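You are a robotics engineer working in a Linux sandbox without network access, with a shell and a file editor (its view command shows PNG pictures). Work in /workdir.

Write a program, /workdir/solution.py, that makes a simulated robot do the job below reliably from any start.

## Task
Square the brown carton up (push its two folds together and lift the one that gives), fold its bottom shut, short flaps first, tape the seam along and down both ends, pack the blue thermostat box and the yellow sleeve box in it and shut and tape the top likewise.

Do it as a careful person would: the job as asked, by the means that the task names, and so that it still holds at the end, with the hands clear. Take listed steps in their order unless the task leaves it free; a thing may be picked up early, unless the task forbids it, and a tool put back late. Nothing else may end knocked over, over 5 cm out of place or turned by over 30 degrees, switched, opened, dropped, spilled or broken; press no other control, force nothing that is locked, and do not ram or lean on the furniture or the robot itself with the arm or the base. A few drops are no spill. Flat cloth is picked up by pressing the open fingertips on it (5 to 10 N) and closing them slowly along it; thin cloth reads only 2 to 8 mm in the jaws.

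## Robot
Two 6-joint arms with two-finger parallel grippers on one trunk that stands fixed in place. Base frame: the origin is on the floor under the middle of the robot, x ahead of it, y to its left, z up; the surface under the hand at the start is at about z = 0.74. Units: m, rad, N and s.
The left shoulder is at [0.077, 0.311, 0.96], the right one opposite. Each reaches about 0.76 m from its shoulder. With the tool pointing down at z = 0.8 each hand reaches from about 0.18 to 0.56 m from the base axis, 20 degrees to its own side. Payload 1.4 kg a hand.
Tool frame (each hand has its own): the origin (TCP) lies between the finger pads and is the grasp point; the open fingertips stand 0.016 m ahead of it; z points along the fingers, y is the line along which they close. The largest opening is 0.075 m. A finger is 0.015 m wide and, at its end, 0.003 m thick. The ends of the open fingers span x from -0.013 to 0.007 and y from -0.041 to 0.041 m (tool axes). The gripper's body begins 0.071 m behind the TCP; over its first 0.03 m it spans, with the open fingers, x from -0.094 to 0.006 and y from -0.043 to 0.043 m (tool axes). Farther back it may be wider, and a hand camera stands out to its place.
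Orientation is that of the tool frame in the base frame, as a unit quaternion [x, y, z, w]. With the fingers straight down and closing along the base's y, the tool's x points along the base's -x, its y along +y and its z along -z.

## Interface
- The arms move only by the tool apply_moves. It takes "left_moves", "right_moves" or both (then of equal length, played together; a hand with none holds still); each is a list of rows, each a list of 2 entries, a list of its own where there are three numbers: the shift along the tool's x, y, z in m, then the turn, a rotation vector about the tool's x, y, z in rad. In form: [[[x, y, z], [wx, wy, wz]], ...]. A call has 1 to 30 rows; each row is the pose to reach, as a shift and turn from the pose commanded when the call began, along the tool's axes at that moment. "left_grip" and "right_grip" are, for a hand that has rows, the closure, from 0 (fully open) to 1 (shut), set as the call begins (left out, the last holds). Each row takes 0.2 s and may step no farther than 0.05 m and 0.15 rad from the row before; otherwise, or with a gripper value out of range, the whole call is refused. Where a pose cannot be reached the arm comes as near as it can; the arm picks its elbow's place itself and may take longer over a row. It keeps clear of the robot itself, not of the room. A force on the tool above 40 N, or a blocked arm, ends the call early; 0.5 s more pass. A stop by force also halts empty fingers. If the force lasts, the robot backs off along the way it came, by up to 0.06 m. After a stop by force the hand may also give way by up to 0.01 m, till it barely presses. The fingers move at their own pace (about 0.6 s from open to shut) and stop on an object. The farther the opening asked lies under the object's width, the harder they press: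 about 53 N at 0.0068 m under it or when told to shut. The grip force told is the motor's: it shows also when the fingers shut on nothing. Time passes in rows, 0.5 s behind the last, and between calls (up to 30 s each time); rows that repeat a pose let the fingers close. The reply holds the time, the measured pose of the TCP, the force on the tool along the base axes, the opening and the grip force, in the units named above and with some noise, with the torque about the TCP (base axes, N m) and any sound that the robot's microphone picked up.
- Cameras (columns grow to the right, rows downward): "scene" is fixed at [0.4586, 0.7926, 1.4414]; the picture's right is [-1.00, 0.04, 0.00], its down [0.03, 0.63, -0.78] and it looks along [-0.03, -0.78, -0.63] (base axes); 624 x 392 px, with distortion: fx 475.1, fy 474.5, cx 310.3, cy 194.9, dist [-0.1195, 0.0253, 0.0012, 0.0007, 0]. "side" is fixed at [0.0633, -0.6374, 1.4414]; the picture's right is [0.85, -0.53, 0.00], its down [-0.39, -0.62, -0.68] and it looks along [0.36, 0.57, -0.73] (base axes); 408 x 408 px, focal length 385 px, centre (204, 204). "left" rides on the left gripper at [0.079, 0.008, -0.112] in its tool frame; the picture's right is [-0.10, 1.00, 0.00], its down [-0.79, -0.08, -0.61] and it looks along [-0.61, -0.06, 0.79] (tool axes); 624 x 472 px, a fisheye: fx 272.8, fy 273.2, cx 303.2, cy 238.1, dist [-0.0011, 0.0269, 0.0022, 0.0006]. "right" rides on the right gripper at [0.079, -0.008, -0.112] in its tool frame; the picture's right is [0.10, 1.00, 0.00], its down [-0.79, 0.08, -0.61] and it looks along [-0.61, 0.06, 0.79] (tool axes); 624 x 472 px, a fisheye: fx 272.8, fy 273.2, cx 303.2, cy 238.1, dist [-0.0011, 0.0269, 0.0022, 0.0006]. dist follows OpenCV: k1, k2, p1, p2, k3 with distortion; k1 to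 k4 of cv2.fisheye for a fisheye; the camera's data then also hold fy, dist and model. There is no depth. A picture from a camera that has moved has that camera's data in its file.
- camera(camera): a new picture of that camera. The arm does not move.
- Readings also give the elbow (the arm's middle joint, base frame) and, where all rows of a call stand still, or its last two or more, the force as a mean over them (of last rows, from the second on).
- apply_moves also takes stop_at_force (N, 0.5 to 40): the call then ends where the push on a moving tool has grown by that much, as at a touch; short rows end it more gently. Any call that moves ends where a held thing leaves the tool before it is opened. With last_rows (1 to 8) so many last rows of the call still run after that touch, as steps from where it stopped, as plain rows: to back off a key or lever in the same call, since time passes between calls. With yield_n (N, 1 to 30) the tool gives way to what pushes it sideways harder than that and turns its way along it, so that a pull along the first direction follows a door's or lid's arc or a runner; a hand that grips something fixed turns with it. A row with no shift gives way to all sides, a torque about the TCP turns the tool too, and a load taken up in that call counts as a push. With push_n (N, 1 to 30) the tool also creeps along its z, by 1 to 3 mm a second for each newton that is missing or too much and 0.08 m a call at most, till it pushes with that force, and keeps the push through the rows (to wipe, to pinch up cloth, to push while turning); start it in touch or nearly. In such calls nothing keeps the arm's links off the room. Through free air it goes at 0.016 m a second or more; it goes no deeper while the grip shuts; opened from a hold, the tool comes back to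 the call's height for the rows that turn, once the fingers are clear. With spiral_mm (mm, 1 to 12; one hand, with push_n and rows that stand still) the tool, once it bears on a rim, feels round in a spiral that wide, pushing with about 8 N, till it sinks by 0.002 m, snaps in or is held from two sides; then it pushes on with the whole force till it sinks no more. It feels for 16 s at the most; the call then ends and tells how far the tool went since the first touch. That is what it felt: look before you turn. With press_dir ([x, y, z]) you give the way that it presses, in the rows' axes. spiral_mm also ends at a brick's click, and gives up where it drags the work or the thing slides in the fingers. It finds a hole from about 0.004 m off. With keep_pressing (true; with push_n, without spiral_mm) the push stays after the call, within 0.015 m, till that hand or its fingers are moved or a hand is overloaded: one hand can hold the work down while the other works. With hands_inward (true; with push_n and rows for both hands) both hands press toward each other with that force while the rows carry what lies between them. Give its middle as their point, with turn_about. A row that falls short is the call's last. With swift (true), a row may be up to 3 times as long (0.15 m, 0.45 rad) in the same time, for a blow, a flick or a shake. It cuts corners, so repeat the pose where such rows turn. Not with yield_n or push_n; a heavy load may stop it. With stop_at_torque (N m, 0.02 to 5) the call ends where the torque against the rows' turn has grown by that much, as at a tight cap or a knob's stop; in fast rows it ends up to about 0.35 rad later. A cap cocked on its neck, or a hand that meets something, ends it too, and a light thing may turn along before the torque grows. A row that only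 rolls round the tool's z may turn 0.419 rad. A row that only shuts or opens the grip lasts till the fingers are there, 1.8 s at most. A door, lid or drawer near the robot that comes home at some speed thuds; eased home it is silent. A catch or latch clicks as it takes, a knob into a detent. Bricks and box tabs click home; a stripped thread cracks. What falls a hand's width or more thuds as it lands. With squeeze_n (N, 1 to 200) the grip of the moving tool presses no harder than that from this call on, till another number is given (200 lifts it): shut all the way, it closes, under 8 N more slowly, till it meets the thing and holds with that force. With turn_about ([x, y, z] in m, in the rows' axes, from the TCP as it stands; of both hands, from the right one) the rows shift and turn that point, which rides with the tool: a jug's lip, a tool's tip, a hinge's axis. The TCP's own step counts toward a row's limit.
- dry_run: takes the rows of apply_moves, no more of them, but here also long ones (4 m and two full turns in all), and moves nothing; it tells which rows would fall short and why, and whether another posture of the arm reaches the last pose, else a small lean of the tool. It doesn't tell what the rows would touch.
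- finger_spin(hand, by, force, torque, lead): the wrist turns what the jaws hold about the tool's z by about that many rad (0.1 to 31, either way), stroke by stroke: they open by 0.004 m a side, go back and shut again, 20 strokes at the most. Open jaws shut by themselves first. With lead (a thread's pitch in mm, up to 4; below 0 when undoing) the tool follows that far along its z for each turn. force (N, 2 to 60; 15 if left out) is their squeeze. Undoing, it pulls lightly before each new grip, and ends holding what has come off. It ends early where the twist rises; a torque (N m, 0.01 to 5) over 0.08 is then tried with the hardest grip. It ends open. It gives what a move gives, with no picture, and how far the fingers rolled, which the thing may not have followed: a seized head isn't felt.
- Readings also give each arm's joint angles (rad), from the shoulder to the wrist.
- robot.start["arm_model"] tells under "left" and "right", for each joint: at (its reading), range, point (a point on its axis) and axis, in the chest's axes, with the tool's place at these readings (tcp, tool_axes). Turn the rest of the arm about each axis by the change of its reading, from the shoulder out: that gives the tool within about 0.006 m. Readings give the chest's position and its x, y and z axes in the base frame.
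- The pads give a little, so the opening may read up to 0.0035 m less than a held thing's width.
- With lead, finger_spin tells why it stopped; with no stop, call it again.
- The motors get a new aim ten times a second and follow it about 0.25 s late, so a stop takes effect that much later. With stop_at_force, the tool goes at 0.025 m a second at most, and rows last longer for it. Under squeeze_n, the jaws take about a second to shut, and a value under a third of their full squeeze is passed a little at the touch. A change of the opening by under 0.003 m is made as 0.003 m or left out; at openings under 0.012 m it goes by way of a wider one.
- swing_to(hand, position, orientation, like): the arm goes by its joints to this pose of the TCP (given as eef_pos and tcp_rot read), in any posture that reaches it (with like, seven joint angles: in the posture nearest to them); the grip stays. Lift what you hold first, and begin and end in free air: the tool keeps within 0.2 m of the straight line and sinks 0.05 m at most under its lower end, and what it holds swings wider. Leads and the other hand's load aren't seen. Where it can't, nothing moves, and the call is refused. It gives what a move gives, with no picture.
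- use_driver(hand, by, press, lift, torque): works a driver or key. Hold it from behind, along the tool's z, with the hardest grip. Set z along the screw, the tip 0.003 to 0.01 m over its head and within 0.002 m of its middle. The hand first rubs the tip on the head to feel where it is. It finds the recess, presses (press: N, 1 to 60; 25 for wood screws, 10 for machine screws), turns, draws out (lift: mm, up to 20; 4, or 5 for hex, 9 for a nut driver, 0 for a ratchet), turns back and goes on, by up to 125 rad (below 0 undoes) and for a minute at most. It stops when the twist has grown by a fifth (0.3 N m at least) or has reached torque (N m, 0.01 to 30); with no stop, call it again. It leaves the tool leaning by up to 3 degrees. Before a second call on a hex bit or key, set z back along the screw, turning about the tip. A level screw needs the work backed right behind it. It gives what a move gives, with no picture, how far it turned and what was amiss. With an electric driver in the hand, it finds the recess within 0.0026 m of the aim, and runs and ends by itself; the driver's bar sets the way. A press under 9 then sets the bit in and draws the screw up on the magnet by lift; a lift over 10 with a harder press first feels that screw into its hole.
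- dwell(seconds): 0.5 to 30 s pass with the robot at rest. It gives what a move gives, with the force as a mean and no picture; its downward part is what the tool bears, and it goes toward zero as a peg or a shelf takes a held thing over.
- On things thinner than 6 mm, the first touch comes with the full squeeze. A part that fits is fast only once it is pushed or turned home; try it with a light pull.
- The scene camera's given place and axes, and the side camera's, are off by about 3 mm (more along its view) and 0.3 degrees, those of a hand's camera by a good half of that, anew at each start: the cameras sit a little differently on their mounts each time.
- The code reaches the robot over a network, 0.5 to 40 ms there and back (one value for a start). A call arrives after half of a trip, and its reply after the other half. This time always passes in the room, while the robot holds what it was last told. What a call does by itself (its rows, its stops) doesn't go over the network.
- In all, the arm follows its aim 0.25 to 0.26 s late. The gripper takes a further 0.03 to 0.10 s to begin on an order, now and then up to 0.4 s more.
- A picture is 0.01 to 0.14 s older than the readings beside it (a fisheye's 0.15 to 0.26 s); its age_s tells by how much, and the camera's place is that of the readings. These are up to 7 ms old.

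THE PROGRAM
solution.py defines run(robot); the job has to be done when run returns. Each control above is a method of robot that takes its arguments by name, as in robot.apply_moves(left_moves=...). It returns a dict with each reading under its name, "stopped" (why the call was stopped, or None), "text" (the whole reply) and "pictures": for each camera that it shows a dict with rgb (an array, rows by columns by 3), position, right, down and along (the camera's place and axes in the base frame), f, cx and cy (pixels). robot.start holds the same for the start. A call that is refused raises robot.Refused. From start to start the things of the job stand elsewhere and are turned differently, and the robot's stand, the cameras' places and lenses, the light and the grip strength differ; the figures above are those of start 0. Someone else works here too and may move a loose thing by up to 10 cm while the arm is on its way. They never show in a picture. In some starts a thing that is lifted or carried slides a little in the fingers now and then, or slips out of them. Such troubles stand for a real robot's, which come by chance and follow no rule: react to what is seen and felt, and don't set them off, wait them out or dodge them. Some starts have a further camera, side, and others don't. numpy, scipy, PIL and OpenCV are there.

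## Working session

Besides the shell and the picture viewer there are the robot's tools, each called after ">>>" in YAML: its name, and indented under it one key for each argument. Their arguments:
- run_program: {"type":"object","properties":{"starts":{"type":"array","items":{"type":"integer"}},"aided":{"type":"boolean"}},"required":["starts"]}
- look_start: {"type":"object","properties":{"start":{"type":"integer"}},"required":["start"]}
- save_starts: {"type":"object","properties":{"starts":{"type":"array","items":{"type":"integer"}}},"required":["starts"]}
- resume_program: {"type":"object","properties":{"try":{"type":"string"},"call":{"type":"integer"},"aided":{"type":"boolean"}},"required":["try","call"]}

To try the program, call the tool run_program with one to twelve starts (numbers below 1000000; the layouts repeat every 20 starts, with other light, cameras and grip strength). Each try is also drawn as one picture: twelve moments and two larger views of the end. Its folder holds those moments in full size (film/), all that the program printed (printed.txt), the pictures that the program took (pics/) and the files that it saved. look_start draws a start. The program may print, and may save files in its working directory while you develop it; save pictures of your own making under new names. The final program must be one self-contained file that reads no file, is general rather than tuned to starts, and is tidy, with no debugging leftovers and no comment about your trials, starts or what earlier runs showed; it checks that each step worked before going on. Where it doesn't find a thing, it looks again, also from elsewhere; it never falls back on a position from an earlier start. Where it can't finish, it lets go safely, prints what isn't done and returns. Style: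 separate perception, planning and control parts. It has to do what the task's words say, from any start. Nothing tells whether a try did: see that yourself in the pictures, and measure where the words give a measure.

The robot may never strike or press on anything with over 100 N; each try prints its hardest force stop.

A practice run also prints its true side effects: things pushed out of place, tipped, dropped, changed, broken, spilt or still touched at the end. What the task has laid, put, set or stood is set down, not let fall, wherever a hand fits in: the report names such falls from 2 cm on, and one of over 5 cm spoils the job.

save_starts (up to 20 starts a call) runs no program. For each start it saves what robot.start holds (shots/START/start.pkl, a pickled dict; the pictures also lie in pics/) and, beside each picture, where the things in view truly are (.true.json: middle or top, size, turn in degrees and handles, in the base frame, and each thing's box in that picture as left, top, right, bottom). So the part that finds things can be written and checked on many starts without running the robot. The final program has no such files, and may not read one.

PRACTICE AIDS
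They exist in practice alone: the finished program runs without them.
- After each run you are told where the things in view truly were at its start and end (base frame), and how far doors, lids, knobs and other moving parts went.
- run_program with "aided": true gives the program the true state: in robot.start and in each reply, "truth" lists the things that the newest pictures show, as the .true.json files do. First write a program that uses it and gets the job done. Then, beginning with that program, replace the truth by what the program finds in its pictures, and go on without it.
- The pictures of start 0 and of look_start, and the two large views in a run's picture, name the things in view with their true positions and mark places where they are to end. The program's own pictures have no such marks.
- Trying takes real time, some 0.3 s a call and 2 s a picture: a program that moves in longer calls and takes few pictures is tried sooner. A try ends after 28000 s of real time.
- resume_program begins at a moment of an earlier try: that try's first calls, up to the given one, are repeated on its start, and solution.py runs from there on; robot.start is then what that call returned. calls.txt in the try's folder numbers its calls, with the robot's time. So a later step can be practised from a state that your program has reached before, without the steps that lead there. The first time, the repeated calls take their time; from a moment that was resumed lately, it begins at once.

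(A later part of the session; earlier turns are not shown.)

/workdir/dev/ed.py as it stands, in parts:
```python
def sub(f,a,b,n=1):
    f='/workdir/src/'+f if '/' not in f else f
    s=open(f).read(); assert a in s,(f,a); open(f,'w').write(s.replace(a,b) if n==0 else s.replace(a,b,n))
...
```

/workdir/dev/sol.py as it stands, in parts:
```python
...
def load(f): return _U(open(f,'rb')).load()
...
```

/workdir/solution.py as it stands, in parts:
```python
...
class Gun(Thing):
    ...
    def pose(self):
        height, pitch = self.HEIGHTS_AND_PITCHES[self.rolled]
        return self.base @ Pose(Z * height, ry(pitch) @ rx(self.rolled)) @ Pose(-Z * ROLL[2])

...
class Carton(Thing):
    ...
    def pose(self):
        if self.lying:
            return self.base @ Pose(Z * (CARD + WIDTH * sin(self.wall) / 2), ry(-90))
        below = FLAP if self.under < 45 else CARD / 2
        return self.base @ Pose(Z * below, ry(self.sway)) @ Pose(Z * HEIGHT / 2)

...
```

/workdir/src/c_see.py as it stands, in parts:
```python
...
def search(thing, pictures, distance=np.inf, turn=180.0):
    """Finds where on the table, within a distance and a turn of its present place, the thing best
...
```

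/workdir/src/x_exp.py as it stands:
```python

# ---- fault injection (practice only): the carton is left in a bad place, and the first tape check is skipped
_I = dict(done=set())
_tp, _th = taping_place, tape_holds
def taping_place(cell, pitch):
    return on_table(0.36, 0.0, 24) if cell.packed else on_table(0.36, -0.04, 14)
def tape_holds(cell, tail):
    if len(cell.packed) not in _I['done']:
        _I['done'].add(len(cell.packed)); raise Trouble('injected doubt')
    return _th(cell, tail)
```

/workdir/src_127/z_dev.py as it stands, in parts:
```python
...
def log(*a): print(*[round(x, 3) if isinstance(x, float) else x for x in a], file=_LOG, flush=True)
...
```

>>> run_program:
  starts: [6040,6044,6052,6046]
  aided: true

```text
start 6040: the program ran to its end; ended at 827 s after 464 calls; force stops 0; side effects: none; picture: runs/132_start6040/film.png
truly, at the start (base frame, m): brown carton middle [0.388, -0.127, 0.742], turned -91.0 degrees; blue thermostat box middle [0.464, 0.097, 0.76], turned -64.0 degrees; brown carton inside top [0.344, -0.127, 0.818], turned -91.0 degrees; yellow sleeve box middle [0.576, 0.274, 0.76], turned 14.0 degrees; brown carton left bottom flap middle [0.304, -0.096, 0.748], turned to 0.0 degrees (shut 90.0, open 0.0); brown carton front bottom flap middle [0.3, -0.126, 0.742], turned to 0.0 degrees (shut 90.0, open 0.0); brown carton left wall middle [0.389, -0.097, 0.748], turned to 2.0 degrees (shut 90.0, open 0.0); brown carton back bottom flap middle [0.298, -0.276, 0.751], turned to 0.0 degrees (shut 90.0, open 0.0); brown carton back wall middle [0.387, -0.277, 0.751], turned to 178.0 degrees (shut 90.0, open 0.0); brown carton left top flap middle [0.474, -0.098, 0.748], turned to 0.0 degrees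 (shut 90.0, open 0.0); brown carton front top flap middle [0.477, -0.128, 0.742], turned to 0.0 degrees (shut 90.0, open 0.0); brown carton back top flap middle [0.476, -0.278, 0.751], turned to 0.0 degrees (shut 90.0, open 0.0)
truly, at the end (base frame, m): brown carton middle [0.454, -0.055, 0.792], turned -52.0 degrees; red tape gun middle [0.501, -0.586, 0.769], turned 24.0 degrees; brown carton back wall middle [0.334, -0.151, 0.792], turned to 90.4 degrees (shut 90.0, open 0.0); brown carton back top flap middle [0.364, -0.127, 0.843], turned to 90.3 degrees (shut 90.0, open 0.0); brown carton right top flap middle [0.437, -0.157, 0.839], turned to 90.0 degrees (shut 90.0, open 0.0); brown carton right wall middle [0.46, -0.187, 0.792], turned to 89.6 degrees (shut 90.0, open 0.0); brown carton back bottom flap middle [0.364, -0.127, 0.742], turned to 90.0 degrees (shut 90.0, open 0.0); brown carton front top flap middle [0.424, -0.078, 0.843], turned to 90.3 degrees (shut 90.0, open 0.0)
truly, parts that move: brown carton left bottom flap turns from 90 (shut) to 0 (open) degrees: 0 at the start, 0 to 103.2 on the way, 89.7 at the end; brown carton front bottom flap turns from 90 (shut) to 0 (open) degrees: 0 at the start, -1.5 to 90.3 on the way, 90 at the end; brown carton left wall turns from 90 (shut) to 0 (open) degrees: 2 at the start, 2 to 131.9 on the way, 89.6 at the end; brown carton back bottom flap turns from 90 (shut) to 0 (open) degrees: 0 at the start, -23.3 to 90.3 on the way, 90 at the end; brown carton back wall turns from 90 (shut) to 0 (open) degrees: 178 at the start, 48.1 to 178 on the way, 90.4 at the end; brown carton left top flap turns from 90 (shut) to 0 (open) degrees: 0 at the start, 0 to 97.9 on the way, 90 at the end; brown carton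 front top flap turns from 90 (shut) to 0 (open) degrees: 0 at the start, -15.4 to 90.3 on the way, 90.3 at the end; brown carton back top flap turns from 90 (shut) to 0 (open) degrees: 0 at the start, -0.3 to 90.3 on the way, 90.3 at the end
Trying again: injected doubt.
Trying again: injected doubt.

start 6044: the program ran to its end; ended at 852 s after 495 calls; force stops 1, the hardest at 40 N; side effects: none; picture: runs/132_start6044/film.png
truly, at the start (base frame, m): brown carton middle [0.314, -0.172, 0.742], turned -84.0 degrees; blue thermostat box middle [0.305, 0.028, 0.76], turned -161.0 degrees; brown carton inside top [0.27, -0.177, 0.818], turned -84.0 degrees; yellow sleeve box middle [0.371, 0.174, 0.76], turned 172.0 degrees; brown carton left wall middle [0.311, -0.142, 0.748], turned to 2.0 degrees (shut 90.0, open 0.0); brown carton left top flap middle [0.396, -0.133, 0.748], turned to 0.0 degrees (shut 90.0, open 0.0); brown carton front top flap middle [0.403, -0.163, 0.742], turned to 0.0 degrees (shut 90.0, open 0.0); brown carton back wall middle [0.33, -0.321, 0.751], turned to 178.0 degrees (shut 90.0, open 0.0); brown carton left bottom flap middle [0.227, -0.151, 0.748], turned to 0.0 degrees (shut 90.0, open 0.0); brown carton front bottom flap middle [0.226, -0.181, 0.742], turned to 0.0 degrees (shut 90.0, open 0.0); brown carton back top flap middle [0.418, -0.312, 0.751], turned to 0.0 degrees (shut 90.0, open 0.0); brown carton right wall middle [0.333, -0.351, 0.744], turned to 2.0 degrees (shut 90.0, open 0.0); brown carton back bottom flap middle [0.241, -0.33, 0.751], turned to 0.0 degrees (shut 90.0, open 0.0); brown carton right top flap middle [0.417, -0.342, 0.744], turned to -0.0 degrees (shut 90.0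, open 0.0); brown carton right bottom flap middle [0.248, -0.36, 0.744], turned to -0.0 degrees (shut 90.0, open 0.0); leaflet middle [0.586, -0.114, 0.873], turned -89.0 degrees
truly, at the end (base frame, m): brown carton middle [0.396, -0.057, 0.792], turned -50.0 degrees; red tape gun middle [0.372, -0.584, 0.769], turned -11.0 degrees; brown carton right top flap middle [0.382, -0.159, 0.839], turned to 89.9 degrees (shut 90.0, open 0.0); brown carton back top flap middle [0.309, -0.132, 0.843], turned to 90.2 degrees (shut 90.0, open 0.0); brown carton back wall middle [0.28, -0.157, 0.792], turned to 90.5 degrees (shut 90.0, open 0.0); brown carton right wall middle [0.407, -0.189, 0.792], turned to 89.5 degrees (shut 90.0, open 0.0); brown carton back bottom flap middle [0.309, -0.132, 0.742], turned to 90.0 degrees (shut 90.0, open 0.0); brown carton front top flap middle [0.367, -0.082, 0.843], turned to 90.2 degrees (shut 90.0, open 0.0); brown carton left top flap middle [0.294, -0.054, 0.839], turned to 89.9 degrees (shut 90.0, open 0.0)
truly, parts that move: brown carton left wall turns from 90 (shut) to 0 (open) degrees: 2 at the start, 2 to 133.1 on the way, 89.5 at the end; brown carton left top flap turns from 90 (shut) to 0 (open) degrees: 0 at the start, -0.4 to 95.2 on the way, 89.9 at the end; brown carton front top flap turns from 90 (shut) to 0 (open) degrees: 0 at the start, -23.9 to 90.2 on the way, 90.2 at the end; brown carton back wall turns from 90 (shut) to 0 (open) degrees: 178 at the start, 46.9 to 178 on the way, 90.5 at the end; brown carton left bottom flap turns from 90 (shut) to 0 (open) degrees: 0 at the start, 0 to 102.6 on the way, 89.7 at the end; brown carton front bottom flap turns from 90 (shut) to 0 (open) degrees: 0 at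 the start, -1.5 to 90.3 on the way, 90 at the end; brown carton back top flap turns from 90 (shut) to 0 (open) degrees: 0 at the start, -0.3 to 90.3 on the way, 90.2 at the end; brown carton right wall turns from 90 (shut) to 0 (open) degrees: 2 at the start, 2 to 133.1 on the way, 89.5 at the end
Trying again: injected doubt.
Trying again: injected doubt.

start 6052: the program ran to its end; ended at 858 s after 478 calls; force stops 0; side effects: none; picture: runs/132_start6052/film.png
truly, at the start (base frame, m): brown carton middle [0.345, -0.226, 0.742], turned -102.0 degrees; blue thermostat box middle [0.278, 0.025, 0.76], turned 143.0 degrees; brown carton inside top [0.301, -0.217, 0.818], turned -102.0 degrees; yellow sleeve box middle [0.502, 0.158, 0.76], turned -85.0 degrees; brown carton left wall middle [0.351, -0.196, 0.748], turned to 2.0 degrees (shut 90.0, open 0.0); brown carton left bottom flap middle [0.268, -0.179, 0.748], turned to 0.0 degrees (shut 90.0, open 0.0); brown carton front bottom flap middle [0.258, -0.208, 0.742], turned to 0.0 degrees (shut 90.0, open 0.0); brown carton back wall middle [0.315, -0.373, 0.751], turned to 178.0 degrees (shut 90.0, open 0.0); brown carton back bottom flap middle [0.228, -0.355, 0.751], turned to 0.0 degrees (shut 90.0, open 0.0); brown carton left top flap middle [0.434, -0.213, 0.748], turned to 0.0 degrees (shut 90.0, open 0.0); brown carton front top flap middle [0.432, -0.244, 0.742], turned to 0.0 degrees (shut 90.0, open 0.0); brown carton back top flap middle [0.402, -0.391, 0.751], turned to 0.0 degrees (shut 90.0, open 0.0); leaflet middle [0.602, -0.258, 0.873], turned -105.0 degrees; red tape gun middle [0.454, -0.584, 0.769], turned -5.0 degrees
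truly, at the end (base frame, m): brown carton middle [0.462, -0.052, 0.792], turned -54.0 degrees; red tape gun middle [0.452, -0.586, 0.769], turned -5.0 degrees; brown carton back wall middle [0.337, -0.143, 0.792], turned to 90.4 degrees (shut 90.0, open 0.0); brown carton right top flap middle [0.44, -0.153, 0.839], turned to 90.0 degrees (shut 90.0, open 0.0); brown carton back top flap middle [0.368, -0.121, 0.843], turned to 90.3 degrees (shut 90.0, open 0.0); brown carton right wall middle [0.462, -0.184, 0.792], turned to 89.6 degrees (shut 90.0, open 0.0); leaflet middle [0.618, -0.268, 0.873], turned -103.0 degrees; brown carton back bottom flap middle [0.368, -0.121, 0.742], turned to 90.0 degrees (shut 90.0, open 0.0)
truly, parts that move: brown carton left wall turns from 90 (shut) to 0 (open) degrees: 2 at the start, 2 to 131 on the way, 89.6 at the end; brown carton left bottom flap turns from 90 (shut) to 0 (open) degrees: 0 at the start, 0 to 101.9 on the way, 89.7 at the end; brown carton front bottom flap turns from 90 (shut) to 0 (open) degrees: 0 at the start, -1.5 to 90.3 on the way, 90 at the end; brown carton back wall turns from 90 (shut) to 0 (open) degrees: 178 at the start, 49 to 178 on the way, 90.4 at the end; brown carton back bottom flap turns from 90 (shut) to 0 (open) degrees: 0 at the start, -32.2 to 90.3 on the way, 90 at the end; brown carton left top flap turns from 90 (shut) to 0 (open) degrees: 0 at the start, -0.3 to 98.1 on the way, 90 at the end; brown carton front top flap turns from 90 (shut) to 0 (open) degrees: 0 at the start, -0.6 to 90.3 on the way, 90.3 at the end; brown carton back top flap turns from 90 (shut) to 0 (open) degrees: 0 at the start, 0 to 90.3 on the way, 90.3 at the end
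Trying again: injected doubt.
Trying again: injected doubt.

start 6046: the program ran to its end; ended at 930 s after 529 calls; force stops 0; side effects: none; picture: runs/132_start6046/film.png
truly, at the start (base frame, m): brown carton middle [0.445, -0.155, 0.742], turned -90.0 degrees; blue thermostat box middle [0.519, 0.013, 0.76], turned -16.0 degrees; brown carton inside top [0.4, -0.155, 0.818], turned -90.0 degrees; yellow sleeve box middle [0.487, 0.176, 0.76], turned 1.0 degrees; brown carton front bottom flap middle [0.356, -0.155, 0.742], turned to 0.0 degrees (shut 90.0, open 0.0); brown carton left bottom flap middle [0.36, -0.125, 0.748], turned to 0.0 degrees (shut 90.0, open 0.0); brown carton back bottom flap middle [0.356, -0.305, 0.751], turned to 0.0 degrees (shut 90.0, open 0.0); brown carton left wall middle [0.445, -0.125, 0.748], turned to 2.0 degrees (shut 90.0, open 0.0); brown carton back wall middle [0.445, -0.305, 0.751], turned to 178.0 degrees (shut 90.0, open 0.0); brown carton right bottom flap middle [0.36, -0.335, 0.744], turned to -0.0 degrees (shut 90.0, open 0.0); brown carton right wall middle [0.445, -0.335, 0.744], turned to 2.0 degrees (shut 90.0, open 0.0); brown carton left top flap middle [0.53, -0.125, 0.748], turned to 0.0 degrees (shut 90.0, open 0.0); brown carton front top flap middle [0.534, -0.155, 0.742], turned to 0.0 degrees (shut 90.0, open 0.0); brown carton back top flap middle [0.534, -0.305, 0.751], turned to 0.0 degrees (shut 90.0, open 0.0); brown carton right top flap middle [0.53, -0.335, 0.744], turned to -0.0 degrees (shut 90.0, open 0.0)
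truly, at the end (base frame, m): brown carton middle [0.453, -0.054, 0.792], turned -51.0 degrees; red tape gun middle [0.484, -0.592, 0.769], turned 10.0 degrees; brown carton back wall middle [0.335, -0.152, 0.792], turned to 90.4 degrees (shut 90.0, open 0.0); brown carton back top flap middle [0.365, -0.127, 0.843], turned to 90.3 degrees (shut 90.0, open 0.0); brown carton right top flap middle [0.438, -0.156, 0.839], turned to 90.0 degrees (shut 90.0, open 0.0); brown carton right wall middle [0.462, -0.185, 0.792], turned to 89.6 degrees (shut 90.0, open 0.0); brown carton back bottom flap middle [0.365, -0.127, 0.742], turned to 90.0 degrees (shut 90.0, open 0.0)
truly, parts that move: brown carton front bottom flap turns from 90 (shut) to 0 (open) degrees: 0 at the start, 0 to 90.3 on the way, 90 at the end; brown carton left bottom flap turns from 90 (shut) to 0 (open) degrees: 0 at the start, 0 to 101.5 on the way, 89.7 at the end; brown carton back bottom flap turns from 90 (shut) to 0 (open) degrees: 0 at the start, -23.6 to 90.3 on the way, 90 at the end; brown carton left wall turns from 90 (shut) to 0 (open) degrees: 2 at the start, 2 to 131.7 on the way, 89.6 at the end; brown carton back wall turns from 90 (shut) to 0 (open) degrees: 178 at the start, 48.3 to 178 on the way, 90.4 at the end; brown carton right bottom flap turns from 90 (shut) to 0 (open) degrees: -0 at the start, -0 to 97.4 on the way, 89.7 at the end; brown carton right wall turns from 90 (shut) to 0 (open) degrees: 2 at the start, 2 to 131.7 on the way, 89.6 at the end; brown carton left top flap turns from 90 (shut) to 0 (open) degrees: 0 at the start, 0 to 98.1 on the way, 90 at the end
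Trying again: injected doubt.
Trying again: the yellow sleeve box is not between the fingers.
Trying again: the arms have no room to take the yellow sleeve box.
Trying again: injected doubt.
```

```bash
cd /workdir && grep -h "^styles\|^tape \[" runs/132_start60{40,44,52}/log.txt | cut -c1-100 | tr '\n' ';' | cut -c1-1900; echo; echo; grep -n "passed its limit\|blocked" -B6 -A3 runs/132_start6044/log.txt | cut -c1-200; echo; grep -n "not between the fingers" -B8 -A8 runs/132_start6046/log.txt | cut -c1-170; grep -n "leaflet" runs/132_start6052/log.txt; grep -c "held \[" runs/132_start6044/log.txt; cat runs/1[0-3]*/log.txt | grep -B1 "^held" | grep -o "F\[[^]]*\]" | tr -d 'F[]' | awk '{printf "%d ", sqrt($1*$1+$2*$2+$3*$3)}' | tr ' ' '\n' | sort -n | tr '\n' ' '
```

```text
styles -0.044 -148 -150;styles 0.022 -154 -138;styles 0.02 -151 -138;tape [ 60.  54.  50.  91. 141.  94.  67.  68.  68.  70.  75.  79.  80.  78.  78.  76.  76.];styles -0.042 -148 -134;styles 0.027 -160 -146;styles 0.027 -160 -142;tape [35. 32. 48. 86. 84. 76. 75. 74. 76. 77. 77. 74. 76. 77. 78. 77. 77.];styles -0.041 -148 -154;styles 0.01 -163 -138;styles 0.012 -160 -138;tape [ 66.  62.  71.  88.  92.  90.  18.  -5.  -9. -10. -11. -12. -11.  -9.  -7.  -5.  -1.];tape [65. 62. 72. 90. 92. 90. 63. 62. 67. 71. 74. 73. 77. 76. 78. 78. 80.];styles -0.039 -148 -134;styles 0.019 -163 -138;styles 0.017 -163 -138;tape [ 56.  41.  52.  92.  90.  89.  26.  27.  28.  28.  29.  33.  37.  42.  45.  51. -12.];tape [68. 67. 74. 92. 90. 89. 47. 85. 85. 86. 85. 84. 81. 79. 77. 76. 80.];styles -0.049 -148 -150;styles 0.021 -157 -138;styles 0.022 -154 -138;tape [38. 26. 34. 91. 95. 90. 90. 88. 88. 86. 85. 85. 83. 82. 83. 85. 77.];styles -0.04 -151 -138;styles 0.016 -154 -150;styles 0.015 -151 -150;tape [50. 38. 30. 84.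 82. 75. 88. 89. 89. 88. 86. 86. 82. 82. 81. 82. 77.];


97- [99] t=155 l [0.341 0.037 0.749] e[ 2. -2.  6.] 1.8d F[-1.  8.  9.] w0.000 r [ 0.341 -0.363  0.758] e[-3. -1.  0.] 0.5d F[ 3. -3. -3.] w0.000
98- [100] t=157 l [0.34  0.033 0.75 ] e[-0.  3.  1.] 0.6d F[ 1. 10.  7.] w0.000 r [ 0.342 -0.35   0.759] e[  3. -13.  -9.] 4.8d F[  2. -12.  -0.] w0.000
99-@@ lack 0.684
100- [101] t=161 l [0.339 0.033 0.749] e[-1.  6. -1.] 1.5d F[ 1. 12.  5.] w0.000 r [ 0.348 -0.337  0.832] e[  8. -33. -25.] 12.5d F[  2. -21.   3.] w0.000
101- [102] t=162 l [0.34  0.032 0.75 ] e[-1.  9. -6.] 2.6d F[-4. 16.  8.] w0.000 r [ 0.349 -0.336  0.83 ] e[ 10. -39. -30.] 15.2d F[ -0. -21.   4.] w0.000
102- [103] t=164 l [0.34  0.033 0.75 ] e[ -0.  15. -10.] 4.3d F[2. 5. 2.] w0.000 r [ 0.347 -0.332  0.83 ] e[  9. -40. -33.] 16.5d F[-3. -1.  2.] w0.000
103:   TEXT ['stopped in row 4 (right hand): the force on the tool passed its limit at 40 N (the readings are from after the stop); the commanded pose is now the measured one']
104-T [104] half [0.346, -0.084, 0.748] -89.0 1 lw=26 rw=26
105-0.007
106-# [107] fit19 carton q=0.55 sc23/25 le66/76 ri24/103 x=0.349 y=-0.154 yaw=2 wall=30 sd4.1  n[ 1 -5 -6] f[ 3 -2 -1] l[ 1 -4 -2] r[ 4 -4 -4] | lw=26

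328-choose take the yellow sleeve box  0.043
329- [319] t=562 l [0.497 0.205 0.842] e[ 1. -1.  3.] 0.7d F[ 4. -1.  2.] w0.075
330-# [321] fit52 yellow q=1.00 sc12/12 le66/66 x=0.496 y=0.207 yaw=1 sd2.4 err [-2.  2.  0.] yaw -0.4 tilt 0
331-choose take the yellow sleeve box  0.043
332- [322] t=566 l [0.497 0.204 0.785] e[ 1. -3. 16.] 1.7d F[ 1.  3. 20.] w0.074
333- [323] t=572 l [0.497 0.192 0.784] e[ -0. -15.  15.] 4.5d F[-3.  1. 18.] w0.036
334- [324] t=574 l [0.496 0.205 0.785] e[-1. -2. 16.] 1.7d F[-3.  4. 19.] w0.067
335- [325] t=576 l [0.498 0.205 0.839] e[ 1. -2.  0.] 0.8d F[ 4. -1. -2.] w0.068
336:!! retry the yellow sleeve box is not between the fingers
337- [326] t=577 l [0.498 0.204 0.84 ] e[ 1. -1.  1.] 0.5d F[ 0.  1. -1.] w0.068
338- [327] t=578 r [ 0.435 -0.248  0.988] e[ 1. -0.  1.] 0.3d F[-2.  1.  0.] w0.000
339-choose take the yellow sleeve box  0.043
340- [328] t=579 r [ 0.434 -0.248  0.988] e[ 1. -0.  1.] 0.2d F[ 3. -0.  2.] w0.000
341-choose take the yellow sleeve box  0.043
342- [329] t=580 l [0.498 0.205 0.841] e[ 2. -1.  2.] 0.8d F[3. 0. 0.] w0.075
343-# [331] fit53 yellow q=0.98 sc6/6 le52/53 x=0.555 y=0.181 yaw=-0 sd2.5 err [-3.  1.  0.] yaw -1.1 tilt 0
344-!! retry the arms have no room to take the yellow sleeve box
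2:leaflet 0.519 -0.248 -16.637 [0.84  0.743]
27:leaflet 0.514 -0.242 -16.179 [0.057 0.591 0.775 0.586]
2
23 23 24 24 24 24 25 25 25 25 25 25 25 25 25 25 25 25 25 25 26 26 26 26 26 26 26 26 26 26 26 26 26 26 26 26 26 26 26 26 26 26 26 26 26 26 26 26 26 26 26 26 26 26 26 26 26 26 26 26 26 27 27 27 27 27 27 27 27 27 27 27 27 27 27 27 27 27 27 27 27 27 27 27 27 27 27 28 28 28 28 28 28 28 28 28 28 28 28 28 28 28 28 28 28 28 28 28 28 28 29 29 29 29 29 30 30 31 31 32 32 35 38 
```

```bash
cd /workdir && sed -n '/^def slide_into_place/,/^def stand_up/p' src/h_carton.py | head -110; sed -n '/^class Folds/,/^def tipping/p' src/e_ways.py; sed -n 106,135p runs/132_start6044/log.txt | cut -c1-190
```

```text
def slide_into_place(cell):
    """Drags the flat carton, with a fingertip of each hand, to where it can be worked on."""
    body, goal = cell.body, flat_place(cell)
    for allowed in (0.02, 0.025, 0.035):
        if cell.things["carton"].moved_from(goal) < allowed:
            return
        _, ways = cell.approach("carton", plan_sliding, goal)
        cell.expect(goal)
        body.move(step=0.012, rest=2, **{hand: way[:3] for hand, way in ways.items()})
        body.move(step=0.012, rest=2, **{hand: way[3:-2] for hand, way in ways.items()})
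        body.move(rest=3, **{hand: way[-2:] for hand, way in ways.items()})
        cell.look("carton")
    if cell.things["carton"].moved_from(goal) > 0.04:
        raise Trouble("the flat carton does not slide")


def feel_for_table(cell):
    """Sets the fingertips on the table beside the folds. Returns the carton and its folds."""
    body, (carton, folds) = cell.body, cell.approach("carton", plan_opening)
    beside = folds.chord(carton.wall) * Y + [0, -0.018, 0.0042]
    touches = {"left": folds.left(out=0.018, down=2), "right": folds.edge("right", beside, -2 * Z)}
    body.move(step=0.012, rest=3, **{hand: [p, p.raised(-0.005)] for hand, p in touches.items()})
    folds.lag = {hand: body.pose(hand).p[2] - pose.p[2] for hand, pose in touches.items()}
    log('lag', folds.lag) #dev
    if max(folds.lag.values()) > 0.005:
        body.move(rest=2, **{hand: [pose.raised(0.06)] for hand, pose in touches.items()})
        for name in [*BOXES, "tape gun"]:
            cell.look(name)
        raise Trouble("something lies in the way beside the carton")
    return carton, folds


def close_in_on_folds(cell, folds, wall):
    """The right fingertip tries over again until it bears at just the height of its fold. A hand
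    that presses on the table reads 3 mm lower than it is."""
    body, height, lack = cell.body, folds.right(wall).p[2] + 0.003, 0.0015
    body.move(step=0.005, left=[folds.left(0, 0.01, 1)])
    for _ in range(4):
        folds.lag["right"] += np.clip(lack, -0.0025, 0.0025)
        body.move(step=0.005, rest=2, left=[folds.left(0, 0.002, 2)],
                  right=[folds.right(wall, out=0.018), folds.right(wall, out=0.008)])
        body.move(step=0.005, rest=2, **folds.squeezing([wall], 6))
        lack = height - body.pose("right").p[2]
        log('@@ lack', lack * 1e3) #dev
        if abs(lack) < 0.0012:
            return


def open_carton(cell):
    """Pushes the flat carton's two folds together and lifts the right one as it gives."""
    flat, folds = feel_for_table(cell)
    body, wall, rest = cell.body, 40, flat.wall
    cell.expect(flat, flat.sheared(25.0, "near"))
    close_in_on_folds(cell, folds, flat.wall)
    with suppress(Stopped):
        body.move(step=0.008, rest=2, **folds.squeezing(np.linspace(flat.wall, wall, 6), 8))
        for push in (11, 14, 17, 20, 24):
            if folds.outside(wall, body.pose("right")) > 0.008:
                body.move(step=0.004, rest=3, **folds.squeezing([wall], push))
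    tell('half'); log(folds.outside(wall, body.pose("right"))) #dev
    opened = cell.measure([flat.sheared(wall, "near")], cell.eyes.take("scene", *HANDS), 0.01, 5)
    if opened and opened.wall > 25:
        body.move(step=0.015, **folds.squeezing(np.linspace(wall, 85, 6), 3))
        wall, rest = 85, 36.0
    body.move(step=0.02, **folds.squeezing(np.linspace(wall, rest - 2, 6), 1))
    body.move(rest=2, left=[folds.left(out=0.025).raised(0.02)],
              right=[folds.right(rest, out=0.03), folds.right(rest, out=0.04).raised(0.02)])
    cell.expect(flat.sheared(max(rest, 10.0), "near"))
    cell.look("carton")


def crease_walls(cell):
    """Takes the raised fold on until the walls are bent well past square, since they spring back.
    The left fingertip keeps the carton from sliding until the wall leans over it. The right jaws
    give way as the fold widens between them."""
    body, (carton, folds) = cell.body, cell.approach("carton", plan_creasing_walls)
    cell.expect(carton.sheared(64.0, "near"))
    body.grip(["right"], AJAR, squeeze=14, rows=3)
    way_in = [folds.astride(carton.wall, out=out).raised(up)
              for out, up in ((0.05, 0.02), (0.014, 0.007))]
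    body.move(step=0.01,
              left=[folds.left(out=0.02).raised(0.012), folds.left(out=0.008), folds.left(down=3)],
              right=way_in + [folds.astride(wall, 2) for wall in np.linspace(carton.wall, 110, 8)])
    tell('110') #dev
    body.move(step=0.008, rest=4, right=[folds.astride(wall, 3) for wall in (117, 124, 131)],
              left=[folds.left(out=out).raised(0.4 * out) for out in (0, 0.015, 0.06)])
    tell('far') #dev
    body.move(step=0.02, rest=2, left=[folds.left(out=0.1).raised(0.08)],
              right=[folds.astride(wall) for wall in np.linspace(132, 58, 8)]
              + [folds.astride(58).backed(0.06)])
    cell.look("carton")


def make_room_for_folds(cell):
    clear_the_table(cell)
    if cell.things["carton"].moved_from(flat_place(cell)) > 0.04:
        slide_into_place(cell)
    if not out_of_the_way(cell.things["tape gun"].base):
        lay_gun_ready(cell)


def square_up(cell):
    """Walls that spring back far have not been bent enough to stay square."""
    for wanted in (60, 58, 55, 52):
        if cell.things["carton"].wall < 5:
            make_room_for_folds(cell)
        if cell.things["carton"].wall < 15:
            open_carton(cell)
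        if cell.things["carton"].wall >= 15:
            crease_walls(cell)
class Folds:
    """The poses in which the edges of the fingertips bear right on the lying carton's two folds.
    Only there does a squeeze open it. 'lag' is how much higher each hand feels the table."""

    def __init__(self, carton):
        self.front = carton.base @ Pose(Y * (WIDTH * cos(carton.wall) + LENGTH) / 2)
        self.lag = dict.fromkeys(HANDS, 0.0)

    def edge(self, hand, spot, force):
        R = self.front.R @ frame(heading(-80, 37) if hand == "left" else heading(85, 45), -X)
        tip = self.front.raised(self.lag[hand]) @ spot - 0.003 * R[:, 1] * np.sign(R[2, 1])
        return pressing(tip, R, self.front.R @ force)

    @staticmethod
    def chord(wall):
        return np.array([0, -LENGTH - WIDTH * cos(wall), CARD + WIDTH * sin(wall)])

    def left(self, push=0.0, out=0.0, down=0.0):
        return self.edge("left", [0, out, 0.0048], [0, -push, -down])

    def right(self, wall, push=0.0, out=0.0):
        chord = self.chord(wall)
        return self.edge("right", chord - out * Y, -push * unit(chord))

    def squeezing(self, walls, push):
        return {"left": [self.left(0.8 * push, down=3)],
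                "right": [self.right(wall, push) for wall in walls]}

    def astride(self, wall, push=0.0, out=0.0):
        """The right hand's half-open jaws astride the raised fold, with a tip on either wall."""
        dip, opening = max(45, wall / 2), OPEN * (1 - AJAR)
        R, depth = self.front.R @ frame(heading(85, dip), -X), opening * cos(dip)
        inward = depth / np.tan(max(wall, dip) * DEG) + opening * sin(dip) / 2
        tips = self.front @ (self.chord(wall) + [0, inward - out, (CARD - depth) / 2])
        return pressing(tips, R, push * R[:, 2])

    def outside(self, wall, pose):
        """How far a pose of the right hand is outside the fold of a carton that is open so far."""
        return (pose.p - self.right(wall).p) @ self.front.R @ unit(self.chord(wall))


def plan_opening(_cell, carton):
    folds = Folds(carton)
    return {"left": folds.left(out=0.025).raised(0.04),
            "right": folds.right(carton.wall, out=0.025).raised(0.035)}, folds


def plan_creasing_walls(_cell, carton):
    folds = Folds(carton)
    return {"left": folds.left(out=0.025).raised(0.02),
            "right": folds.astride(carton.wall, out=0.06).raised(0.02)}, folds


STANDING_PLACES = [Carton(x=0.345, y=-0.08, yaw=9), Carton(x=0.345, y=-0.1, yaw=6)]
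EDGE_GRIPS = [Pose([0, along, 0.06], rx(skew) @ frame(-Z, side * Y))
              for skew, along, side in product((30, 15, 0, 45), (0.035, 0), (-1, 1))]


def tipping(carton, goal, first_bend, grip):
# [107] fit19 carton q=0.55 sc23/25 le66/76 ri24/103 x=0.349 y=-0.154 yaw=2 wall=30 sd4.1  n[ 1 -5 -6] f[ 3 -2 -1] l[ 1 -4 -2] r[ 4 -4 -4] | lw=26
 [108] t=167 l [0.339 0.033 0.749] e[ 0. -1.  5.] 1.1d F[ 1.  9. 10.] w0.000 r [ 0.343 -0.212  0.911] e[1. 2. 9.] 2.7d F[ 4. -4.  1.] w0.000
 [109] t=170 l [0.34  0.033 0.749] e[ 1. -4.  7.] 2.4d F[-0.  6.  8.] w0.000 r [ 0.342 -0.317  0.844] e[-1.  9.  7.] 3.6d F[-3.  4.  1.] w0.000
 [110] t=171 l [0.342 0.058 0.768] e[ 1. -1. -1.] 0.3d F[ 2. -2. -3.] w0.000 r [ 0.344 -0.359  0.864] e[-0.  6.  4.] 3.5d F[-1.  1. -2.] w0.000
# [113] fit20 carton q=0.88 sc22/24 le61/74 ri74/80 x=0.347 y=-0.150 yaw=0 wall=28 sd2.0  n[2 0 0] f[ 1  0 -1] l[ 2  0 -1] r[ 0  0 -1] | lw=28
 [114] t=173 l [0.344 0.059 0.771] e[ 0. -2. -1.] 0.1d F[ 0. -1. -4.] w0.000
 [115] t=174 r [ 0.346 -0.352  0.842] e[-2.  8.  6.] 3.4d F[-0. -0.  2.] w0.000
# [118] fit21 carton q=0.82 sc20/23 le62/74 ri67/84 x=0.347 y=-0.150 yaw=0 wall=28 sd2.1  n[2 1 0] f[ 1  0 -2] l[ 3  0 -1] r[ 0  0 -1] | lw=28
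 [119] t=176 r [ 0.346 -0.352  0.842] e[-0. -0. -1.] 0.0d F[-0. -1.  2.] w0.030
 [120] t=182 l [0.341 0.04  0.75 ] e[ 0. -1.  7.] 1.6d F[-1.  7.  6.] w0.000 r [ 0.346 -0.137  0.891] e[-1.  2.  2.] 1.3d F[ 0. -1.  1.] w0.030
T [121] 110 [0.346, -0.078, 0.743] -90.0 1 lw=111 rw=111
 [122] t=186 r [ 0.344 -0.091  0.863] e[-2.  2. -1.] 1.0d F[-4. -2.  3.] w0.030 l [0.344 0.097 0.775] e[-1.  1. -1.] 0.6d F[ 1. -1. -3.] w0.000
T [123] far [0.346, -0.082, 0.742] -90.0 0 lw=133 rw=133
 [124] t=191 l [0.342 0.135 0.833] e[-2. -1.  2.] 0.1d F[ 0. -1. -2.] w0.000 r [ 0.344 -0.297  0.913] e[ 0.  0. -3.] 0.4d F[-1.  0. -2.] w0.030
# [127] fit22 carton q=0.85 sc32/35 le71/83 ri76/92 x=0.348 y=-0.111 yaw=0 wall=68 sd1.8  n[ 2 -1  0] f[1 0 0] l[2 0 0] r[ 1 -1  0] | lw=68
== step 6 stand_bottom_up at call 127 t=191 real=197
choose stand the carton up  0.011
 [128] t=198 r [ 0.221 -0.104  0.893] e[-2.  1. -4.] 0.6d F[-0. -1.  2.] w0.075
# [130] fit23 carton q=0.94 sc46/53 ri93/95 x=0.347 y=-0.115 yaw=-0 wall=68 sd5.0  n[ 1 -5  0] f[ 0 -3  1] l[ 2 -4  0] r[-1 -5  1] | lw=68
choose stand the carton up  0.011
 [131] t=200 r [ 0.221 -0.104  0.893] e[-2.  1. -4.] 0.6d F[ 0. -1.  2.] w0.075
 [132] t=201 r [ 0.261 -0.109  0.892] e[-1. -2. -5.] 0.9d F[-4. -2. -1.] w0.075
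 [133] t=203 r [ 0.267 -0.104  0.937] e[5. 3. 3.] 2.3d F[-1. -2. -0.] w0.003
 [134] t=204 r [ 0.267 -0.104  0.937] e[5. 3. 3.] 2.3d F[-1. -1.  1.] w0.003
 [135] t=211 r [ 0.414 -0.028  0.984] e[1. 6. 5.] 2.0d F[-6. -2.  7.] w0.002
 [136] t=212 r [ 0.414 -0.028  0.984] e[1. 6. 5.] 2.0d F[-5. -3.  8.] w0.002
 [137] t=213 r [ 0.413 -0.026  0.985] e[-0.  2.  1.] 0.2d F[-3. -2.  3.] w0.002
T [138] stood [0.271, -0.028, 0.866] -81.0 90 bbf=4 lw=69 rw=69
choose square the carton (-80, 35) 0.041
 [139] t=215 l [0.285 0.115 0.907] e[-0. -1.  2.] 0.7d F[ 2.  1. -0.] w0.000
```

```bash
cd /workdir && cat > dev/leaf.py <<'EOF'
import sys,re
for run in sys.argv[1:]:
    L=open(f'/workdir/runs/{run}/log.txt').read().split('\n'); step=None; prev=None
    for l in L:
        if l.startswith('== step'): step=' '.join(l.split()[2:4])
        m=re.search(r'\[(\d+)\] fit(\d+) ',l)
        if m:
            t=load(f'/workdir/runs/{run}/fit{m[2]}.pkl')['truth'].get('leaflet')
            if t:
                if prev and np.linalg.norm(np.subtract(t['centre'],prev[0]))>.0015: print(run,'from call',prev[1],prev[2],'to',m[1],step,np.round(np.subtract(t['centre'],prev[0])*1e3))
                prev=(t['centre'],m[1],step)
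EOF
dev/sp 132_start6052 $(cd runs; ls -d 1[0-3]*_start* | awk -F'start' '($2%20==12||$2%20==4)' | while read d; do [ -f $d/log.txt ] && [ $d != 132_start6052 ] && echo $d; done) < dev/leaf.py
```

```text
132_start6052 from call 398 14 tape_seam to 405 14 tape_seam [15. -9.  0.]
102_start3024 from call 133 6 stand_bottom_up to 143 6 stand_bottom_up [23. -4.  0.]
106_start4004 from call 119 6 stand_bottom_up to 148 6 stand_bottom_up [ 5. -1.  0.]
109_start4004 from call 119 6 stand_bottom_up to 151 6 stand_bottom_up [2. 0. 0.]
110_start3024 from call 134 6 stand_bottom_up to 166 6 stand_bottom_up [12. -3.  0.]
111_start3024 from call 134 6 stand_bottom_up to 167 6 stand_bottom_up [7. 0. 0.]
114_start3024 from call 134 6 stand_bottom_up to 167 6 stand_bottom_up [ 8. -1.  0.]
118_start4024 from call 120 6 stand_bottom_up to 132 6 stand_bottom_up [ 8. -1.  0.]
118_start4044 from call 133 6 stand_bottom_up to 145 6 stand_bottom_up [ 8. -1.  0.]
129_start6012 from call 116 6 stand_bottom_up to 128 6 stand_bottom_up [ 2. -2.  0.]
129_start6012 from call 222 9 tape_seam to 243 9 tape_seam [ 40. -14.   0.]
129_start6012 from call 441 14 tape_seam to 462 14 tape_seam [40. -7.  0.]
130_start6024 from call 147 6 stand_bottom_up to 159 6 stand_bottom_up [9. 1. 0.]
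```

```bash
cd /workdir && grep -n "^ \[39[89]\]\|^ \[40[0-5]\]" -B1 runs/132_start6052/log.txt | cut -c1-190 | head -12; cat > /tmp/op.py <<'EOF'
import glob,re,numpy as np,sys
rows=[]
for f in sorted(glob.glob('/workdir/runs/*/log.txt')):
    r=f.split('/')[3]
    try: k=int(r.split('_')[0])
    except: continue
    if k<int(sys.argv[1]): continue
    L=open(f).read().split('\n')
    for i,l in enumerate(L):
        if re.match(r'T \[\d+\] half',l):
            j=max(n for n in range(i) if L[n].startswith('@@ lack'))
            M=[x for x in L[j+1:i] if x.startswith(' [')]
            def g(x):
                x=x.split(' r ')[1]; v=[float(n) for n in re.findall(r'-?\d+\.\d*',x)]; return f"z{(v[2]-.74)*1e3:.0f} e{v[4]:.0f},{v[5]:.0f} {v[6]:.0f}d F{v[8]:.0f},{v[9]:.0f}"
            w=re.search(r'[lr]w=(\d+)',l); rows.append((len(M),r[:3]+' '+r[-4:],L[j][8:],w and w[1],L[i+1],' | '.join(g(x) for x in M[:4])))
print(len(rows),np.bincount([r[0] for r in rows]))
for r in sorted(rows,key=lambda r:-r[0])[:16]: print(*r)
print(sorted(int(r[3] or 0) for r in rows))
EOF
python3 /tmp/op.py 96
```

```text
409-choose take the carton between them  -0.006
410: [399] t=693 l [0.31  0.104 0.823] e[-12.  12. -16.] 4.6d F[-7. 14.  4.] w0.000 r [ 0.397 -0.114  0.815] e[ 17. -13.  -5.] 5.9d F[  6. -12.  -0.] w0.000
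411: [400] t=696 l [ 0.328 -0.002  0.824] e[-18.  20. -26.] 7.6d F[-8. 14.  3.] w0.000 r [ 0.458 -0.2    0.813] e[ 19. -12.  -7.] 7.9d F[ 1. -5.  3.] w0.000
412-T [401] rolled [0.462, -0.052, 0.792] -54.0 90 bbf=90 btf=39 fbf=90 ftf=40 ltf=86 lw=90 rbf=90 rtf=86 rw=90
413: [402] t=700 l [0.305 0.027 0.819] e[-2.  0.  1.] 0.3d F[ 1. -3. -2.] w0.000 r [ 0.481 -0.233  0.817] e[2. 0. 3.] 1.0d F[-5.  3.  3.] w0.000
59 [ 0 56  1  1  1]
4 129 6011 3.309 35 -0.002 z87 e-33,-25 12d F-21,2 | z86 e-37,-28 14d F-22,5 | z84 e-42,-32 16d F-26,3 | z95 e-33,-23 12d F-24,12
3 132 6044 0.684 26 0.007 z92 e-33,-25 12d F-21,3 | z90 e-39,-30 15d F-21,4 | z90 e-40,-33 16d F-1,2
2 130 6027 2.769 29 0.008 z93 e-32,-23 11d F-20,1 | z95 e-34,-24 13d F-4,0
1 097 3017 0.212 39 0.002 z111 e-18,-9 6d F-17,8
1 097 3019 0.831 38 -0.002 z106 e-15,-13 6d F-14,6
1 097 3023 0.772 37 -0.002 z106 e-16,-7 5d F-12,4
1 100 3019 -0.74 39 -0.002 z109 e-14,-11 5d F-15,6
1 101 3019 1.164 37 -0.002 z106 e-15,-13 6d F-14,7
1 102 3023 0.185 37 -0.001 z105 e-16,-10 5d F-13,5
1 102 3024 0.729 38 -0.003 z108 e-15,-11 5d F-11,3
1 102 3025 0.525 37 -0.002 z103 e-14,-9 5d F-11,3
1 102 3026 -0.327 37 0.0 z105 e-17,-10 6d F-15,6
1 102 3027 0.171 37 -0.001 z106 e-15,-10 5d F-12,4
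1 102 3028 0.551 34 0.002 z102 e-20,-14 7d F-15,5
1 102 3029 0.426 38 -0.001 z107 e-15,-8 5d F-14,6
1 102 3030 -0.536 38 -0.002 z105 e-13,-9 5d F-11,4
[0, 26, 29, 34, 35, 35, 36, 36, 36, 36, 36, 36, 36, 36, 36, 37, 37, 37, 37, 37, 37, 37, 37, 37, 37, 37, 37, 37, 37, 37, 37, 37, 37, 37, 37, 37, 37, 38, 38, 38, 38, 38, 38, 38, 38, 38, 38, 38, 38, 38, 38, 38, 38, 38, 38, 38, 39, 39, 39]
```

```bash
cd /workdir && python3 - <<'EOF'
exec(open('dev/ed.py').read())
sub('h_carton.py','body.pose("right")) > 0.008:','body.pose("right")) > 0.012:')
EOF
rm -f src/x_exp.py; dev/final.sh; awk 'length>100{print FILENAME": "FNR}' solution.py; python3 -m pyflakes solution.py 2>&1 | head; python3 - <<'EOF'
import ast,re
s=open('/workdir/solution.py').read(); t=ast.parse(s)
names=[n.name for n in ast.walk(t) if isinstance(n,(ast.FunctionDef,ast.ClassDef))]+[x.id for n in t.body if isinstance(n,ast.Assign) for g in n.targets for x in ast.walk(g) if isinstance(x,ast.Name)]
print('unused:',[n for n in set(names) if len(re.findall(r'\b'+n+r'\b',s))<2])
print(re.findall(r'open\(|truth|pickle|inject',s))
EOF
sed -n 1,32p solution.py; cp solution.py final_133.py; rm -rf src_133; cp -r src src_133
```

```text
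3043 solution.py
python3.13: No module named pyflakes
unused: ['__matmul__']
[]
"""Erects a carton, packs two boxes in it and tapes it shut, with two arms.

The parts are geometry, perception, planning, control and the steps of the job.
Places are in the base frame, in metres and newtons. Angles that are written out are degrees.
"""
import re
from collections import namedtuple
from contextlib import suppress
from itertools import compress, product

import cv2
import numpy as np
from scipy.optimize import least_squares
from scipy.spatial.transform import Rotation

# ---------------------------------------------------------------------------------------------
# Geometry
# ---------------------------------------------------------------------------------------------

DEG = np.pi / 180
TABLE = 0.74
X, Y, Z = np.eye(3)
DOWN = np.diag([-1.0, 1.0, -1.0])
HANDS = ("left", "right")
SIDE = {"left": 1.0, "right": -1.0}
OTHER = {"left": "right", "right": "left"}


class Trouble(Exception):
    """A step did not work."""
```

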